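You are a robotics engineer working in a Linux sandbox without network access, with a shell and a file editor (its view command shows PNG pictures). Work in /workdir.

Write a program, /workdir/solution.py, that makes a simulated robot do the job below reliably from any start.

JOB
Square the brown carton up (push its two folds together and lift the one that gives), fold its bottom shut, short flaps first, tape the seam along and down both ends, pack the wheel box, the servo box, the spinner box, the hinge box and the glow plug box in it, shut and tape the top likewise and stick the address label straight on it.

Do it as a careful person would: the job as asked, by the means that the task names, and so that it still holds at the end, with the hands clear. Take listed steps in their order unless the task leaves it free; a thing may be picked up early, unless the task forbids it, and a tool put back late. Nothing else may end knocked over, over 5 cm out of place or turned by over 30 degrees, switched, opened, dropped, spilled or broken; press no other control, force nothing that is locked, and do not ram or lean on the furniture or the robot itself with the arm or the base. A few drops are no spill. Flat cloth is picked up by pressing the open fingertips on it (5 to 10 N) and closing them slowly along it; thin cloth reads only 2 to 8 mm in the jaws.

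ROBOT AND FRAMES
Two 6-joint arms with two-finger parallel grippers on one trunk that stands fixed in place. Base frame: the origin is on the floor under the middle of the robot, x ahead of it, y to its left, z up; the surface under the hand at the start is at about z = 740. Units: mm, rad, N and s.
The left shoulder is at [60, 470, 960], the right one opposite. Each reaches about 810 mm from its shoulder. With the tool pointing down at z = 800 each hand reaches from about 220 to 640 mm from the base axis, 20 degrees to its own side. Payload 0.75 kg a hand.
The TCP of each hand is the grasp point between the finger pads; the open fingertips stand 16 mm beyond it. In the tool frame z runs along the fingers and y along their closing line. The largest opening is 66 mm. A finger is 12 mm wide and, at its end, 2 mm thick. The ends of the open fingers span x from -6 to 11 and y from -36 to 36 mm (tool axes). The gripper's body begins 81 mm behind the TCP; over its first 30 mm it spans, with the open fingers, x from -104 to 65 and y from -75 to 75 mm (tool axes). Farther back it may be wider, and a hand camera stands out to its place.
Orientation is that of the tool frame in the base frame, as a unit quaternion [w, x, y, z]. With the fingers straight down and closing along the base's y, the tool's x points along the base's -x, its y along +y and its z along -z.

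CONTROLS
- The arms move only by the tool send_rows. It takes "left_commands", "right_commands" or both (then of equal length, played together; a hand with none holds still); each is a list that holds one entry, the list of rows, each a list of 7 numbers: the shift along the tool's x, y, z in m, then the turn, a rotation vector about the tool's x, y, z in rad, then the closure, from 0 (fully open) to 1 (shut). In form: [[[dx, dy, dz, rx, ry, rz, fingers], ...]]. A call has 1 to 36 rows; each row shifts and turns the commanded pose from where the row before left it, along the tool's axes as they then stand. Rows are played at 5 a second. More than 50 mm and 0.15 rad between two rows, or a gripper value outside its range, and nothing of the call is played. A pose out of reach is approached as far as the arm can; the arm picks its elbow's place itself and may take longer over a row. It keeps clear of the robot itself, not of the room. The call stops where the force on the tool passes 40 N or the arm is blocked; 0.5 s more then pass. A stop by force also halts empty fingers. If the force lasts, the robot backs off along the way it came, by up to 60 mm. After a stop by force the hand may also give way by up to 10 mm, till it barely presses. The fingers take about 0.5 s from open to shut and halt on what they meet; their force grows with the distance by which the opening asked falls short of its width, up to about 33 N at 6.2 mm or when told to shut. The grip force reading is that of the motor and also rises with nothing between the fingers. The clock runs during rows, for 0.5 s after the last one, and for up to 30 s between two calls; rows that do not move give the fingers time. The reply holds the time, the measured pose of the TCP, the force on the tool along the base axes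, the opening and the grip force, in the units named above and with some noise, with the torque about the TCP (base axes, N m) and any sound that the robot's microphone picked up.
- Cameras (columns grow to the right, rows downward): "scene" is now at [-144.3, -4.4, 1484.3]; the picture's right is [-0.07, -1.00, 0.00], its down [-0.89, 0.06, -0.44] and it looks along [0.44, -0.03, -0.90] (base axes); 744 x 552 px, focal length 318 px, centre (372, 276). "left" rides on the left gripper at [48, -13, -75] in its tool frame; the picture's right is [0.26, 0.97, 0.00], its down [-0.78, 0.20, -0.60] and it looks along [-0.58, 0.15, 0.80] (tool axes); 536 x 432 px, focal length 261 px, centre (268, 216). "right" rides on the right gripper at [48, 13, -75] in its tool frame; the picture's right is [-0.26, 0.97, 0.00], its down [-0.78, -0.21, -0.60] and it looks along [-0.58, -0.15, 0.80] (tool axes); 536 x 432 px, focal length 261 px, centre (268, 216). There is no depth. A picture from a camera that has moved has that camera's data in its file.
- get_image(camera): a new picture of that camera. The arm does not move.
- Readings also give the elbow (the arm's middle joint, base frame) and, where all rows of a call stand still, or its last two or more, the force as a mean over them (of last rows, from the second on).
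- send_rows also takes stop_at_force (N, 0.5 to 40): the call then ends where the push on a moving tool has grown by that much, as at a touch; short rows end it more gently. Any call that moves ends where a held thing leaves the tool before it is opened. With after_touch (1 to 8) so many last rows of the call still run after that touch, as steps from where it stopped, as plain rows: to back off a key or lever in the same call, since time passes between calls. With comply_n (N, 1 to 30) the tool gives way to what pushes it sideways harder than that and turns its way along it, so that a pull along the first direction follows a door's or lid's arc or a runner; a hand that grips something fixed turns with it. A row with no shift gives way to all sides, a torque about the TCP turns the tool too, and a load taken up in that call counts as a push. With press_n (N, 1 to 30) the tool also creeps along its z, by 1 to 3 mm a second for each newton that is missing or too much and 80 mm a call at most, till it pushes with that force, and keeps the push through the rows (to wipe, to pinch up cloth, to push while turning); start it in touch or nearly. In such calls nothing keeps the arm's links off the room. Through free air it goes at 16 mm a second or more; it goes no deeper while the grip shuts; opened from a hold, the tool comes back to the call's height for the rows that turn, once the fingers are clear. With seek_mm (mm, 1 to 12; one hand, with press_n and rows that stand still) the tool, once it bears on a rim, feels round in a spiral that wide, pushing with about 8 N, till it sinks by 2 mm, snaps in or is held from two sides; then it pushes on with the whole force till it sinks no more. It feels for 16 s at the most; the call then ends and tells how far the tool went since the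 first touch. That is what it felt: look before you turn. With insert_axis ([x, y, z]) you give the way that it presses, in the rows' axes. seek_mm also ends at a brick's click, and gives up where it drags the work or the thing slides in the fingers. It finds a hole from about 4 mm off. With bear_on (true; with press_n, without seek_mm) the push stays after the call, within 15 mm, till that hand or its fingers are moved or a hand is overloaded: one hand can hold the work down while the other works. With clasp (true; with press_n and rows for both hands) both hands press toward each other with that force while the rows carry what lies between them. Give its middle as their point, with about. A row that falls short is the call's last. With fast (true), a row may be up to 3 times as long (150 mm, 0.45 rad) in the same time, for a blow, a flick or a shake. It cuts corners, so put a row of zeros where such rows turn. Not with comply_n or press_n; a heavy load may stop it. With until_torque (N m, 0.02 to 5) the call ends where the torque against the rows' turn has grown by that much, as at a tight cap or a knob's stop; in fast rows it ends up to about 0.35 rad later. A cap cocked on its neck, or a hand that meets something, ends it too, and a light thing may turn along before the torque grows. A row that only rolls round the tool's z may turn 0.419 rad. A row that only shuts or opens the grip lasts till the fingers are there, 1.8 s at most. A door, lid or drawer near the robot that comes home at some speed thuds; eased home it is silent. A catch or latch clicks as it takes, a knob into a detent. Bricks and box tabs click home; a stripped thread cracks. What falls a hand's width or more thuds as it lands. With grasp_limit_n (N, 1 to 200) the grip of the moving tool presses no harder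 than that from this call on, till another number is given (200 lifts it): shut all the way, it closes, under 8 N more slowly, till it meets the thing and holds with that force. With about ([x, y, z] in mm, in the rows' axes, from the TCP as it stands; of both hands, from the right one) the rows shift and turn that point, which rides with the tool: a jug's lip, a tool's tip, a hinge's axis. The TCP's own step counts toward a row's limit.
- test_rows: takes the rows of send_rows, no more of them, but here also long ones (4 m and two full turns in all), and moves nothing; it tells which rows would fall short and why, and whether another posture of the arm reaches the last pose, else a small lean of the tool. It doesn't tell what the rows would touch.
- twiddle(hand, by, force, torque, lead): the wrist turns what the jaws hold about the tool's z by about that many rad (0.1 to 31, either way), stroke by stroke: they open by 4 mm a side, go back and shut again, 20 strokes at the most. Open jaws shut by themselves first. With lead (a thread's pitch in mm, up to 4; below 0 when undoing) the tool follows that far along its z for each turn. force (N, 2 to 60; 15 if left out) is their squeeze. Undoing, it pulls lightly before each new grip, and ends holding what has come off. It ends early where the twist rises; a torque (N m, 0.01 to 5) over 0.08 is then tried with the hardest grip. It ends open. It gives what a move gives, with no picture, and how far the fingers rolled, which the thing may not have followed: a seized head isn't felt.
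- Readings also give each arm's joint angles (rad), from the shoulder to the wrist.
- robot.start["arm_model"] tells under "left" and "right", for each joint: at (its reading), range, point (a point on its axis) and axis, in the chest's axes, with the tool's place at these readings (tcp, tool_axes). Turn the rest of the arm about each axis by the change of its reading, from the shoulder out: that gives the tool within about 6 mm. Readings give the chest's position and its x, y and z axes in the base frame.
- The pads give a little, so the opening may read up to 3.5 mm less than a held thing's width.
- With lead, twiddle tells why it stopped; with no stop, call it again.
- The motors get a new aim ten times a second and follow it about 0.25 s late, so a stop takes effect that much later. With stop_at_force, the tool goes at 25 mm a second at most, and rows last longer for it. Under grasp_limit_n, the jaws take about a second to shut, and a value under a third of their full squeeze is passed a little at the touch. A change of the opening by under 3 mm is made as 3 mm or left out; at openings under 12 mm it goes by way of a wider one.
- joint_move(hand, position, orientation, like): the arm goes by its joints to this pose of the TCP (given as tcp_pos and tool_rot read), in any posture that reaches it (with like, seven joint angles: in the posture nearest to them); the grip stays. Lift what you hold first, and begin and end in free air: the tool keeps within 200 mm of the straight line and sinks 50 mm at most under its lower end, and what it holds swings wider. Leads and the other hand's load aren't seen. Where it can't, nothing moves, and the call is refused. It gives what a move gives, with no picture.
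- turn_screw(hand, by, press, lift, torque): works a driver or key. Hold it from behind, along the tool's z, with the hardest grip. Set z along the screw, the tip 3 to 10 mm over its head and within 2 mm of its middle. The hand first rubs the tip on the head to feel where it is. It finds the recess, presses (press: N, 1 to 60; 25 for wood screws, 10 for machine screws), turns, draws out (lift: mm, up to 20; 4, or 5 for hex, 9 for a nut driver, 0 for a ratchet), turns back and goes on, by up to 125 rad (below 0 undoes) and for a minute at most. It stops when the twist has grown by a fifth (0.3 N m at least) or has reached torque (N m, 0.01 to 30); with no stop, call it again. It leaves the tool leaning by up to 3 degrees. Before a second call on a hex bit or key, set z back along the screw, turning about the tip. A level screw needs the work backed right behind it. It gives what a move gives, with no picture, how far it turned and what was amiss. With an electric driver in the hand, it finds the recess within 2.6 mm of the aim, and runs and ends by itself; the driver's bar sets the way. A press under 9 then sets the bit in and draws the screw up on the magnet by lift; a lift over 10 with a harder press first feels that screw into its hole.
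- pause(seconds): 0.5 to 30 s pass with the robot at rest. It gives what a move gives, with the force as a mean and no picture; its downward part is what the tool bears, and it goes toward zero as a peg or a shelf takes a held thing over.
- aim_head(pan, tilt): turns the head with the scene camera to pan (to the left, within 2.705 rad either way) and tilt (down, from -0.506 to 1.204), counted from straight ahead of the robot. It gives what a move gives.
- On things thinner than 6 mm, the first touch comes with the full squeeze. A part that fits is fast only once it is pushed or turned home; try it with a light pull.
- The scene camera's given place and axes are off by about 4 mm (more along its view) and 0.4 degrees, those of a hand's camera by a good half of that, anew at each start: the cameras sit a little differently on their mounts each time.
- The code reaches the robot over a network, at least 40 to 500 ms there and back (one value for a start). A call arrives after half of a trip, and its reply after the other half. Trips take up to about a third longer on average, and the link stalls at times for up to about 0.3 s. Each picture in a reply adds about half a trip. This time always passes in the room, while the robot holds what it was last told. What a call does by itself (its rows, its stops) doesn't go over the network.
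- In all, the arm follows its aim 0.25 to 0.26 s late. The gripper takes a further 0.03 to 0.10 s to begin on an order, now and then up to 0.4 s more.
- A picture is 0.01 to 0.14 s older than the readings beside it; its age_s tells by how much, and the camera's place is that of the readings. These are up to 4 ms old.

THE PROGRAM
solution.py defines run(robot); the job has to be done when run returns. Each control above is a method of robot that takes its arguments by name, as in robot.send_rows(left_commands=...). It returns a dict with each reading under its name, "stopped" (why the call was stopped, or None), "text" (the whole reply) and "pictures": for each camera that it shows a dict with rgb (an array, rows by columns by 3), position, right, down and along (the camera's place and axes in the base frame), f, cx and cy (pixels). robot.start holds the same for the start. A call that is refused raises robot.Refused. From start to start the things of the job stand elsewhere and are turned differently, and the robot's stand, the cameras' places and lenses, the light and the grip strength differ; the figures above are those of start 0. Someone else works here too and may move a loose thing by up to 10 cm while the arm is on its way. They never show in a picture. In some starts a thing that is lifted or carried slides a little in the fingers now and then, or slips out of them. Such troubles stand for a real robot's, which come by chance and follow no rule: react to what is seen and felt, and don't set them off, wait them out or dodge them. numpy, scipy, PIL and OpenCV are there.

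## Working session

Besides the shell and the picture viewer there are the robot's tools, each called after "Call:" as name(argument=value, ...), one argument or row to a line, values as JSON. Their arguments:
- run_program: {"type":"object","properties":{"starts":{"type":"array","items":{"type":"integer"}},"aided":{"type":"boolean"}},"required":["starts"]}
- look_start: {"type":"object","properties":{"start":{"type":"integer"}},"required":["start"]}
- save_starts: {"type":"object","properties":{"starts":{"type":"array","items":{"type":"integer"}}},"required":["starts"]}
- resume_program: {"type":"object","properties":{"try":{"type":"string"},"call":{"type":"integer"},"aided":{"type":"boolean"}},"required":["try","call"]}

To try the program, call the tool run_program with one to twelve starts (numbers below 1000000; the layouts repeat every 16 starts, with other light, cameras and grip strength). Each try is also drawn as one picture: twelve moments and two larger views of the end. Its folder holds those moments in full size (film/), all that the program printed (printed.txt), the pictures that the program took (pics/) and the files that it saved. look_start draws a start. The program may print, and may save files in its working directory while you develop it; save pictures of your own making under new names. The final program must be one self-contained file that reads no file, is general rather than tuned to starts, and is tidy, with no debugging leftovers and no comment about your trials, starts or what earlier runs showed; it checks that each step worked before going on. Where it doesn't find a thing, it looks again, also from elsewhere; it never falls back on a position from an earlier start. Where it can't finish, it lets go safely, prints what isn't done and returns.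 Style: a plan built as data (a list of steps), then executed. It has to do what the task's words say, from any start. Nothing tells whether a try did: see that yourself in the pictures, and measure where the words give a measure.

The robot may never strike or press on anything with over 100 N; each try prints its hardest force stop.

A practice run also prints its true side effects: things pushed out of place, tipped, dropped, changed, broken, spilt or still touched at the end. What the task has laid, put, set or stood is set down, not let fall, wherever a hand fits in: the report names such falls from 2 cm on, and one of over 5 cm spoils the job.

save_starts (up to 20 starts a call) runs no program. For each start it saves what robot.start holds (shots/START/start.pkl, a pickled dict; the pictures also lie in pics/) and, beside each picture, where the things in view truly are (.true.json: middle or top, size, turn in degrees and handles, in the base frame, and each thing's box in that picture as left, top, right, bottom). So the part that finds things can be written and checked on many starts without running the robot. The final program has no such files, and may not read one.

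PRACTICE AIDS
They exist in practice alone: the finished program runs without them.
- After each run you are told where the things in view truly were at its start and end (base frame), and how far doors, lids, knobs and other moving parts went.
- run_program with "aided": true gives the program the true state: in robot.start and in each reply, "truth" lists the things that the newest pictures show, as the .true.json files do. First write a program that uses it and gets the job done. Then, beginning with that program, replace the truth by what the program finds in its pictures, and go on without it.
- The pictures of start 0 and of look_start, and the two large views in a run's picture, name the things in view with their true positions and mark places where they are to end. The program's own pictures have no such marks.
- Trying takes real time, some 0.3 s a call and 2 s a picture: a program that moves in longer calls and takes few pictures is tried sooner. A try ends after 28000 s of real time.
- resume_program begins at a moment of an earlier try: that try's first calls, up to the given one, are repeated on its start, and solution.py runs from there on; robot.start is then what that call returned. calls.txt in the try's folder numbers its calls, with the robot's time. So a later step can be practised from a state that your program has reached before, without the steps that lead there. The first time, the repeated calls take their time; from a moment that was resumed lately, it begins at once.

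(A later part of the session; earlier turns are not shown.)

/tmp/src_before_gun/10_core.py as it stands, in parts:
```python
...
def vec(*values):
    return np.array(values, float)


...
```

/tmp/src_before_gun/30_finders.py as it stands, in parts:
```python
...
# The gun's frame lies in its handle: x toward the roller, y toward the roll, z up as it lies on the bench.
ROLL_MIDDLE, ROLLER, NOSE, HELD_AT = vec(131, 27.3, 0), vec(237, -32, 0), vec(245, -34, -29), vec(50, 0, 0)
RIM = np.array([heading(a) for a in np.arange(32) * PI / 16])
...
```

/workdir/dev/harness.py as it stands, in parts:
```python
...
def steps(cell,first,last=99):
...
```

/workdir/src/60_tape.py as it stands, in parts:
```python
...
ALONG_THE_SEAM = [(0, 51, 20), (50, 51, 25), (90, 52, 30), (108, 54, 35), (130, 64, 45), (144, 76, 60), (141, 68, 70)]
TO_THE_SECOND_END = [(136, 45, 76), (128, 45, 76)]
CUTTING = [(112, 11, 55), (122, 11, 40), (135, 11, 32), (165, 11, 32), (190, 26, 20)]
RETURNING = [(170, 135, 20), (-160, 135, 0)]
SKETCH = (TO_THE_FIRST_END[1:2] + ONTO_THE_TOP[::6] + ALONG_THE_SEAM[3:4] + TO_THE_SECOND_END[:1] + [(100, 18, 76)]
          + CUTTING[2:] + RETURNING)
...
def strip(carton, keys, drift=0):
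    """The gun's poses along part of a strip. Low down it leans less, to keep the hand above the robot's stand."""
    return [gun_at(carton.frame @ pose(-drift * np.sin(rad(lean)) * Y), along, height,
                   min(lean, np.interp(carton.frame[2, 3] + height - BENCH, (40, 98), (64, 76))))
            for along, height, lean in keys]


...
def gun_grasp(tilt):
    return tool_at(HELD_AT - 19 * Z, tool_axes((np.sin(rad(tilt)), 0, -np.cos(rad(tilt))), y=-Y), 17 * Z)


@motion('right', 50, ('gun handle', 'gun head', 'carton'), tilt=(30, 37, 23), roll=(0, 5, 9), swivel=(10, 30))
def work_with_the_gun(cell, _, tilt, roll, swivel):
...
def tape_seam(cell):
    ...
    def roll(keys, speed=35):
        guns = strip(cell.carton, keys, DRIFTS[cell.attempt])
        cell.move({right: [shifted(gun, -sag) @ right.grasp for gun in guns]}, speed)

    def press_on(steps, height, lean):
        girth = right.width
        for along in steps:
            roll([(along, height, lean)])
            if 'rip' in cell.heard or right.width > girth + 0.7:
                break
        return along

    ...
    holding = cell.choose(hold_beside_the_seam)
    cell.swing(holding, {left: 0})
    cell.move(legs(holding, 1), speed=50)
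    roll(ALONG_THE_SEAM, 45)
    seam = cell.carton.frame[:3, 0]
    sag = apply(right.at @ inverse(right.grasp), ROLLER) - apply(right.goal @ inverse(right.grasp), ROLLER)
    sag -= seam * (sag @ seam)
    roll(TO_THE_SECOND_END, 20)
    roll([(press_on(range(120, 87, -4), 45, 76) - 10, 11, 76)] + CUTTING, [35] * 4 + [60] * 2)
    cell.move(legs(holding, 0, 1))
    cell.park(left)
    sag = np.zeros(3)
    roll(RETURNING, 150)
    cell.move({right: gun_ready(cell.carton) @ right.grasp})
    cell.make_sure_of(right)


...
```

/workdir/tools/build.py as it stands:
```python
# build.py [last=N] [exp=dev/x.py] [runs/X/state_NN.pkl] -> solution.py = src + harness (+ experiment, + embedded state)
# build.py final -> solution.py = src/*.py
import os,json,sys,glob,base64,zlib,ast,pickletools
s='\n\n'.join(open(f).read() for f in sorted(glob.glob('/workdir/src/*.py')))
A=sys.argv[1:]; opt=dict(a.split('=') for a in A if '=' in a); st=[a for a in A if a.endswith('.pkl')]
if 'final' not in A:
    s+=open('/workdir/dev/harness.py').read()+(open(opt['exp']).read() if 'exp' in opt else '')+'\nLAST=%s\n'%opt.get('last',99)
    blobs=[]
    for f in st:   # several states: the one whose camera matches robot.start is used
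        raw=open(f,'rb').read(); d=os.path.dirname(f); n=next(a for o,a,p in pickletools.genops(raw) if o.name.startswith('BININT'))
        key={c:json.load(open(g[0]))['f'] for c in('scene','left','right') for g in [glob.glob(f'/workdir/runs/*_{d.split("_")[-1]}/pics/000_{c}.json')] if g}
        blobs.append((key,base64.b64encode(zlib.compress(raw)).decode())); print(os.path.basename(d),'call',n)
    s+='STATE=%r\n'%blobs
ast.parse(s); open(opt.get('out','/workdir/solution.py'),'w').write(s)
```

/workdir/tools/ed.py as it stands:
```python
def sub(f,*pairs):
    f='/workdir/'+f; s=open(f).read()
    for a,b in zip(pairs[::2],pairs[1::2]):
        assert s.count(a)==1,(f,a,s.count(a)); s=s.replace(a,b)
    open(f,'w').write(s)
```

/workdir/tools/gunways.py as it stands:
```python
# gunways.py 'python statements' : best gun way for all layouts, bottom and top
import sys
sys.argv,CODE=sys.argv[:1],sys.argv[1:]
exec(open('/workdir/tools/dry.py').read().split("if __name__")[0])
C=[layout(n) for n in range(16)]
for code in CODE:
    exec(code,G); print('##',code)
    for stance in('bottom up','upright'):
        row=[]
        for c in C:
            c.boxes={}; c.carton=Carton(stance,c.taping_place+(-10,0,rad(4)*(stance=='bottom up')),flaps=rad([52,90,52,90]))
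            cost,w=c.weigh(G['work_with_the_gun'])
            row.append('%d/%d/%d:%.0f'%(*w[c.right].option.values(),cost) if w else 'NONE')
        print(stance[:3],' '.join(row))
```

```bash
cd /workdir; grep -v "look" runs/102_start84/out.txt | sed 's/  */ /g; s/array//g' | cut -c1-250
```

```text
== variant 50 19 30 116
 way work_with_the_gun r {'tilt': 30, 'roll': 5, 'swivel': 30} cost 14.4 slack 0.38 q5 0.36 q3 0.84 {}
 TEXT 125 ['stopped in row 6 (right hand): the held thing left the tool; the commanded pose is now the measured one']
 TROUBLE a move was cut short: stopped in row 6 (right hand): the held thing left the tool; the commanded pose is now the measured one
== variant 62 19 30 130
 way work_with_the_gun r {'tilt': 30, 'roll': 0, 'swivel': 10} cost 13.0 slack 0.28 q5 0.32 q3 0.87 {}
 width 21.9 20.9
 gun (([-0. , -1.1, -8.1]), ([-0., 1., 0.]))
 pry 21.9 [(20, 21.9, 21.0), (18, 21.9, 20.8), (17, 21.9, 20.6), (16, 21.9, 21.2), (15, 21.9, 13.2), (14, 21.9, 12.5), (13, 21.9, 13.0), (12, 21.9, 12.7), (11, 21.9, 10.7), (10, 21.9, 10.9), (9, 21.9, 10.7), (8, 22.8, 8.6)]
 gun (([ 0.5, -3.5, -6.9]), ([-0. , 3.1, 0. ]))
== variant 62 19 44 163
 way work_with_the_gun r {'tilt': 44, 'roll': 0, 'swivel': 10} cost 12.7 slack 0.33 q5 0.34 q3 1.02 {}
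 width 21.9 21.1
 gun (([ 0. , -2.6, -18. ]), ([-0. , 5.5, -0. ]))
 pry 21.9 [(20, 21.9, 20.6), (18, 21.9, 21.2), (17, 21.9, 20.9), (16, 21.9, 20.9), (15, 21.9, 12.8), (14, 21.9, 12.4), (13, 21.9, 12.4), (12, 21.9, 13.6), (11, 22.1, 10.7), (10, 22.1, 10.6), (9, 23.0, 10.5), (8, 23.1, 8.4)]
 gun (([ 0.5, -1.5, -2.8]), ([ 0. , 1.4, -0. ]))
== variant 62 14 44 196
 way work_with_the_gun r {'tilt': 44, 'roll': 0, 'swivel': 10} cost 13.0 slack 0.31 q5 0.33 q3 1.04 {}
 width 21.8 20.9
 gun (([ 1.4, -3.1, -3.5]), ([-0. , -0.8, -0. ]))
 pry 21.8 [(20, 21.8, 21.2), (18, 21.8, 21.0), (17, 21.8, 21.0), (16, 21.8, 21.4), (15, 21.9, 12.7), (14, 21.9, 13.4), (13, 21.9, 12.8), (12, 21.9, 12.3), (11, 21.9, 10.7), (10, 21.9, 11.1), (9, 22.6, 9.5), (8, 23.1, 9.9)]
 gun (([ 1.4, -2.6, 0.3]), ([-0. , 0.6, 0. ]))
== variant 62 23 44 229
 way work_with_the_gun r {'tilt': 44, 'roll': 0, 'swivel': 10} cost 12.5 slack 0.34 q5 0.34 q3 1.00 {}
 width 21.9 20.9
 gun (([ -0.3, -1.2, -16.4]), ([-0., 4., -0.]))
 pry 21.9 [(20, 21.9, 21.2), (18, 21.9, 21.1), (17, 21.9, 21.0), (16, 21.9, 21.1), (15, 21.9, 12.2), (14, 21.9, 12.8), (13, 21.9, 12.6), (12, 21.9, 12.8), (11, 21.9, 10.7), (10, 21.9, 10.5), (9, 21.9, 10.4), (8, 22.8, 8.5)]
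 gun (([ 0. , -0.6, -2.9]), ([-0. , 1.6, -0. ]))
== variant 62 14 30 262
 way work_with_the_gun r {'tilt': 30, 'roll': 0, 'swivel': 30} cost 15.1 slack 0.36 q5 0.30 q3 0.77 {}
 width 21.8 20.7
 gun (([-1.3, -0.1, 3.6]), ([ 0. , -2.6, -0. ]))
 pry 21.8 [(20, 21.8, 21.2), (18, 21.8, 20.7), (17, 21.8, 20.6), (16, 21.8, 21.4), (15, 21.9, 12.3), (14, 21.9, 12.0), (13, 21.9, 12.9), (12, 21.9, 12.7), (11, 21.9, 10.3), (10, 21.9, 10.7), (9, 21.9, 10.3), (8, 23.1, 9.9)]
 gun (([ 0.5, -1.9, -3.4]), ([-0. , 1.8, 0. ]))
== variant 62 19 37 295
 way work_with_the_gun r {'tilt': 37, 'roll': 5, 'swivel': 10} cost 13.3 slack 0.29 q5 0.39 q3 1.05 {}
 width 21.8 21.6
 gun (([-0.6, -1.2, -1.4]), ([ 0. , -2.5, -0. ]))
 pry 21.8 [(20, 21.8, 21.2), (18, 21.8, 20.8), (17, 21.8, 21.4), (16, 21.8, 20.8), (15, 21.9, 12.9), (14, 21.9, 12.7), (13, 21.9, 13.6), (12, 21.9, 13.2), (11, 21.9, 11.1), (10, 21.9, 10.6), (9, 21.9, 10.8), (8, 23.0, 10.2)]
 gun (([ 0.3, -2.6, -1. ]), ([0. , 1.1, 0. ]))
```

```bash
cd /workdir; python3 - <<'E'
exec(open('/workdir/tools/ed.py').read())
sub('src/30_finders.py',"vec(245, -34, -29), vec(50, 0, 0)","vec(245, -34, -29), vec(61, 0, 0)")
sub('src/60_tape.py',"HELD_AT - 19 * Z","HELD_AT - 16 * Z","tilt=(30, 37, 23)","tilt=(37, 44, 30)",
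"TO_THE_SECOND_END = [(136, 45, 76), (128, 45, 76)]","TO_THE_SECOND_END = [(136, 45, 84), (128, 45, 84)]",
"[(100, 18, 76)]","[(100, 18, 84)]",
"(40, 98), (64, 76))))","(40, 98, 130), (64, 76, 84))))",
"roll([(press_on(range(120, 87, -4), 45, 76) - 10, 11, 76)]","roll([(press_on(range(120, 87, -4), 45, 84) - 10, 11, 84)]")
E
python3 tools/gunways.py 'pass'; cat > dev/x21.py <<'E'
TRIES=2
def experiment(cell,number): steps(cell,number,number+3)
E
python3 tools/build.py exp=dev/x21.py runs/096_start84/state_07.pkl
```

```text
## pass
bot 37/0/10:12 44/0/10:14 44/0/30:15 44/9/30:17 37/5/10:13 37/0/10:13 37/9/10:15 44/5/30:17 37/9/10:15 44/0/10:14 37/9/10:16 44/0/30:15 44/9/30:17 44/0/30:15 44/9/30:18 44/9/30:20
upr 37/0/10:18 44/0/10:17 44/0/30:19 44/9/30:20 44/0/10:17 44/0/10:17 44/9/10:19 44/5/30:20 44/5/30:19 44/0/10:17 44/9/10:18 44/0/30:19 44/9/30:19 44/0/30:19 44/9/30:20 44/9/30:23
096_start84 call 115
```

Call:
resume_program(
  try="096_start84",
  call=115,
  aided=true,
)

```text
start 84: the program ran to its end; ended at 378 s after 54 calls; force stops 0; side effects: none; picture: runs/103_start84/film.png
truly, at the start (base frame, mm): brown carton middle [433.0, -78.0, 742.0], turned -78.0 degrees; wheel box middle [517.0, 237.0, 753.0], turned -26.0 degrees; brown carton inside top [389.0, -87.0, 818.0], turned -78.0 degrees; servo box middle [351.0, 334.0, 755.0], turned -36.0 degrees; spinner box middle [432.0, 138.0, 760.0], turned -70.0 degrees; hinge box middle [639.0, 247.0, 750.0], turned 92.0 degrees; glow plug box middle [549.0, 136.0, 751.0], turned 101.0 degrees; address label middle [528.0, -418.0, 815.0], turned -77.0 degrees; brown carton left bottom flap middle [342.0, -61.0, 748.0], turned to 0.0 degrees (shut 90.0, open 0.0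); brown carton front bottom flap middle [346.0, -96.0, 742.0], turned to 0.0 degrees (shut 90.0, open 0.0); brown carton left wall middle [426.0, -43.0, 748.0], turned to 2.0 degrees (shut 90.0, open 0.0); brown carton back bottom flap middle [376.0, -243.0, 751.0], turned to 0.0 degrees (shut 90.0, open 0.0); brown carton left top flap middle [509.0, -26.0, 748.0], turned to 0.0 degrees (shut 90.0, open 0.0); brown carton back wall middle [463.0, -225.0, 751.0], turned to 178.0 degrees (shut 90.0, open 0.0); brown carton front top flap middle [520.0, -60.0, 742.0], turned to 0.0 degrees (shut 90.0, open 0.0); brown carton back top flap middle [550.0, -207.0, 751.0], turned to 0.0 degrees (shut 90.0, open 0.0)
truly, at the end (base frame, mm): brown carton middle [326.0, -159.0, 866.0], turned -37.0 degrees; wheel box middle [514.0, 216.0, 753.0], turned -27.0 degrees; brown carton inside top [372.0, -98.0, 911.0], turned -37.0 degrees; servo box middle [351.0, 334.0, 755.0], turned -36.0 degrees; spinner box middle [362.0, 240.0, 760.0], turned -62.0 degrees; hinge box middle [639.0, 247.0, 750.0], turned 92.0 degrees; glow plug box middle [559.0, 329.0, 751.0], turned 117.0 degrees; address label middle [528.0, -418.0, 815.0], turned -77.0 degrees; brown carton front bottom flap middle [349.0, -128.0, 917.0], turned to 90.4 degrees (shut 90.0, open 0.0); brown carton right bottom flap middle [432.0, -142.0, 911.0], turned to 92.8 degrees (shut 90.0, open 0.0); brown carton right wall middle [462.0, -165.0, 866.0], turned to 89.1 degrees (shut 90.0, open 0.0); label feeder middle [553.0, -412.0, 777.0], turned -77.0 degrees; brown carton back bottom flap middle [396.0, -68.0, 917.0], turned to 90.4 degrees (shut 90.0, open 0.0); brown carton front top flap middle [326.0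, -158.0, 778.0], turned to 1.2 degrees (shut 90.0, open 0.0); brown carton left bottom flap middle [313.0, -54.0, 911.0], turned to 92.9 degrees (shut 90.0, open 0.0); brown carton right top flap middle [462.0, -165.0, 782.0], turned to -0.0 degrees (shut 90.0, open 0.0)
truly, parts that move: brown carton left bottom flap turns from 90 (shut) to 0 (open) degrees: 0 at the start, 0 to 92.9 on the way, 92.9 at the end; brown carton front bottom flap turns from 90 (shut) to 0 (open) degrees: 0 at the start, 0 to 90.5 on the way, 90.4 at the end; brown carton left wall turns from 90 (shut) to 0 (open) degrees: 2 at the start, 2 to 89.1 on the way, 89.1 at the end; brown carton back bottom flap turns from 90 (shut) to 0 (open) degrees: 0 at the start, 0 to 90.5 on the way, 90.4 at the end; brown carton left top flap turns from 90 (shut) to 0 (open) degrees: 0 at the start, 0 to 0 on the way, 0 at the end; brown carton back wall turns from 90 (shut) to 0 (open) degrees: 178 at the start, 90.9 to 178 on the way, 90.9 at the end; brown carton front top flap turns from 90 (shut) to 0 (open) degrees: 0 at the start, 0 to 1.8 on the way, 1.2 at the end; brown carton back top flap turns from 90 (shut) to 0 (open) degrees: 0 at the start, 0 to 1.5 on the way, 1.5 at the end
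```

```bash
cd /workdir; M=1 W=150 tools/brief 103 84 7 10 | sed 's/heard: //' | grep -v "m .* l\[" | tail -52
```

```text
== 7 take the tape gun for the bottom (call 115, 0s, cpu 0)
 way work_with_the_gun r {tilt: 44, roll: 0, swivel: 10} cost 13.3 slack 0.30 q5 0.36 q3 1.03 {}
 m 117 265s r[477 -628 890] e[0.3 0.5 0.9] 0.3 F[-4 2 2] w50.5 g0
 m 119 267s r[520 -607 825] e[-0.3 -1.5 -0.1] 0.3 F[-5 2 2] w50.5 g0
 m 120 268s r[520 -607 825] e[0.3 -0.5 -0.7] 0.3 F[-4 2 1] w50.5 g0
 m 121 270s r[525 -606 765] e[-0.8 -1.7 -0.6] 0.3 F[-4 3 4] w50.5 g0
 m 122 272s r[525 -606 765] e[0.5 -1.6 -0.1] 0.2 F[-5 1 3] w21.8 g21
 m 124 283s r[529 -202 1143] e[-0.1 0.3 -9.3] 1.1 F[-8 -3 -9] w21.8 g21
 gun (array([-0.5, -0.5, 5.7]), array([-0 , -3.2, 0]))
== 8 tape the bottom (call 125, 283s, cpu 2)
 way hold_on_both_flaps l {tilt: 50, facing: 1} cost 1.8 slack 0.68 q5 0.56 q3 1.48 {}
 shut [(array([86., 89]), np.float64(0.87)), (array([53., 90]), np.float64(0.82)), (array([87., 61]), np.float64(0.77))]
 m 134 296s r[527 -206 1143] e[2.4 0.6 -12.6] 1.7 F[10 4 0] w21.8 g21
 m 135 297s r[527 -206 1074] e[-1.3 -1.1 -6.3] 1.0 F[1 0 0] w21.8 g21
 m 136 298s r[527 -206 1074] e[0.6 -1.1 -4.4] 0.6 F[-2 -2 -9] w21.8 g21
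 m 137 299s r[527 -206 1074] e[1.2 0.1 -1.9] 0.4 F[-1 0 -8] w21.8 g21
 m 138 300s r[506 -191 1065] e[2.4 1.5 -2.8] 0.3 F[5 1 -6] w21.8 g21
 m 139 302s r[488 -178 1065] e[5.4 -4.7 -3.6] 2.0 F[12 2 -2] w21.9 g21
 m 140 303s r[485 -176 1065] e[6.1 -5.9 -3.2] 2.1 F[11 0 -3] w21.9 g21
 m 141 304s r[481 -174 1065] e[5.9 -5.2 -3.9] 2.2 F[11 2 -3] w22.4 g21
 TEXT 142 [rip]
 m 142 305s r[478 -171 1065] e[7 -5.8 -4.2] 2.3 F[12 1 -2] w22.6 g21
 TEXT 143 [rip, rip, rip]
 m 143 312s r[398 -111 1107] e[-0.1 -1.4 14.3] 1.9 F[6 5 6] w21.8 g21
 way hold_beside_the_seam l {lean: 0.6} cost 1.3 slack 0.67 q5 0.72 q3 1.41 {}
 TEXT 149 [rip, rip, rip, rip]
 m 150 331s r[126 91 1029] e[-0.9 -0.1 -9.3] 2.0 F[2 -12 -5] w21.8 g21
 m 151 335s r[124 97 977] e[-2.1 -0.3 -12.9] 1.9 F[-4 12 -8] w21.8 g21
 m 152 336s r[131 92 977] e[-1.7 0.3 -13.7] 1.9 F[-4 13 -8] w21.8 g22
 m 153 337s r[134 90 977] e[-4.4 1.4 -11.7] 2.0 F[-6 14 -7] w21.8 g21
 TEXT 154 [rip]
 m 154 338s r[137 87 977] e[-7.4 2 -10] 2.1 F[-7 15 -8] w21.9 g21
 TEXT 155 [rip, snap]
 m 155 346s r[192 41 1093] e[-3.5 1.8 -9.9] 1.5 F[0 8 -4] w22.8 g21
 m 158 354s r[527 -206 1189] e[0.3 1.7 -3.8] 0.2 F[-9 -3 -10] w22.3 g22
 m 159 356s r[527 -206 1143] e[2.3 1.7 -7.5] 0.8 F[11 4 0] w21.8 g21
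 carton bottom up [372 -93] az 145 corner 87 [77 90 95 100] sup 0.91
 tape [0 0 220 214 215 214 214 214 215 214 215 213 201 204 206]
== 9 put the tape gun back after the bottom (call 161, 356s, cpu 3)
 gun (array([2.3, -5.3, -4.7]), array([0 , 2.3, -0]))
 m 163 358s r[533 -207 1145] e[0.5 0.5 -3.3] 0.2 F[-9 -3 -10] w21.8 g21
 m 165 369s r[523 -604 767] e[1.8 -2.4 1.8] 0.9 F[2 1 2] w21.8 g21
 m 166 371s r[523 -604 767] e[1.1 -1.9 1.3] 0.5 F[1 0 2] w39.8 g0
 m 167 372s r[518 -604 827] e[4 -1.8 2.2] 0.6 F[6 -2 -4] w39.8 g0
 m 168 378s r[330 -420 1080] e[0 3 4.5] 1.6 F[0 0 -5] w39.8 g0
END 169 378s
```

```bash
cd /workdir && wc -l src/*.py && ls tools dev
```

```text
   646 src/10_core.py
   378 src/20_sight.py
   142 src/30_finders.py
   197 src/40_cell.py
   365 src/50_carton.py
   220 src/60_tape.py
   223 src/70_boxes.py
   116 src/80_label.py
    72 src/90_plan.py
  2359 total
dev:
base0.py
cal2v.py
cal_start2.py
core.py
e10.py
e11.py
e12.py
e13.py
e14.py
e15.py
e16.py
e17.py
e18.py
e19.py
e2.py
e20.py
e21.py
e22.py
e23.py
e24.py
e25.py
e26.py
e27.py
e28.py
e29.py
e3.py
e30.py
e4.py
e5.py
e6.py
e7.py
e8.py
e9.py
harness.py
lib1.py
lib2.py
old
r1.py
r2.py
r3.py
r4.py
x1.py
x10.py
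x11.py
x12.py
x13.py
x14.py
x15.py
x16.py
x17.py
x18.py
x19.py
x2.py
x20.py
x21.py
x3.py
x4.py
x5.py
x6.py
x8.py
x9.py
xl.py
xr.py

tools:
brief
build.py
cal.py
cal2.py
dry.py
dryall
dump.py
ed.py
fric.py
geo.py
gunin.py
guns
gunv.py
gunways.py
kp.py
last
lay.py
mont.py
off.py
over
plot.py
rect.py
scan.py
show
sounds
sq
sq2
st.py
surv.py
t1.py
t2.py
t3.py
views.py
vw.py
```

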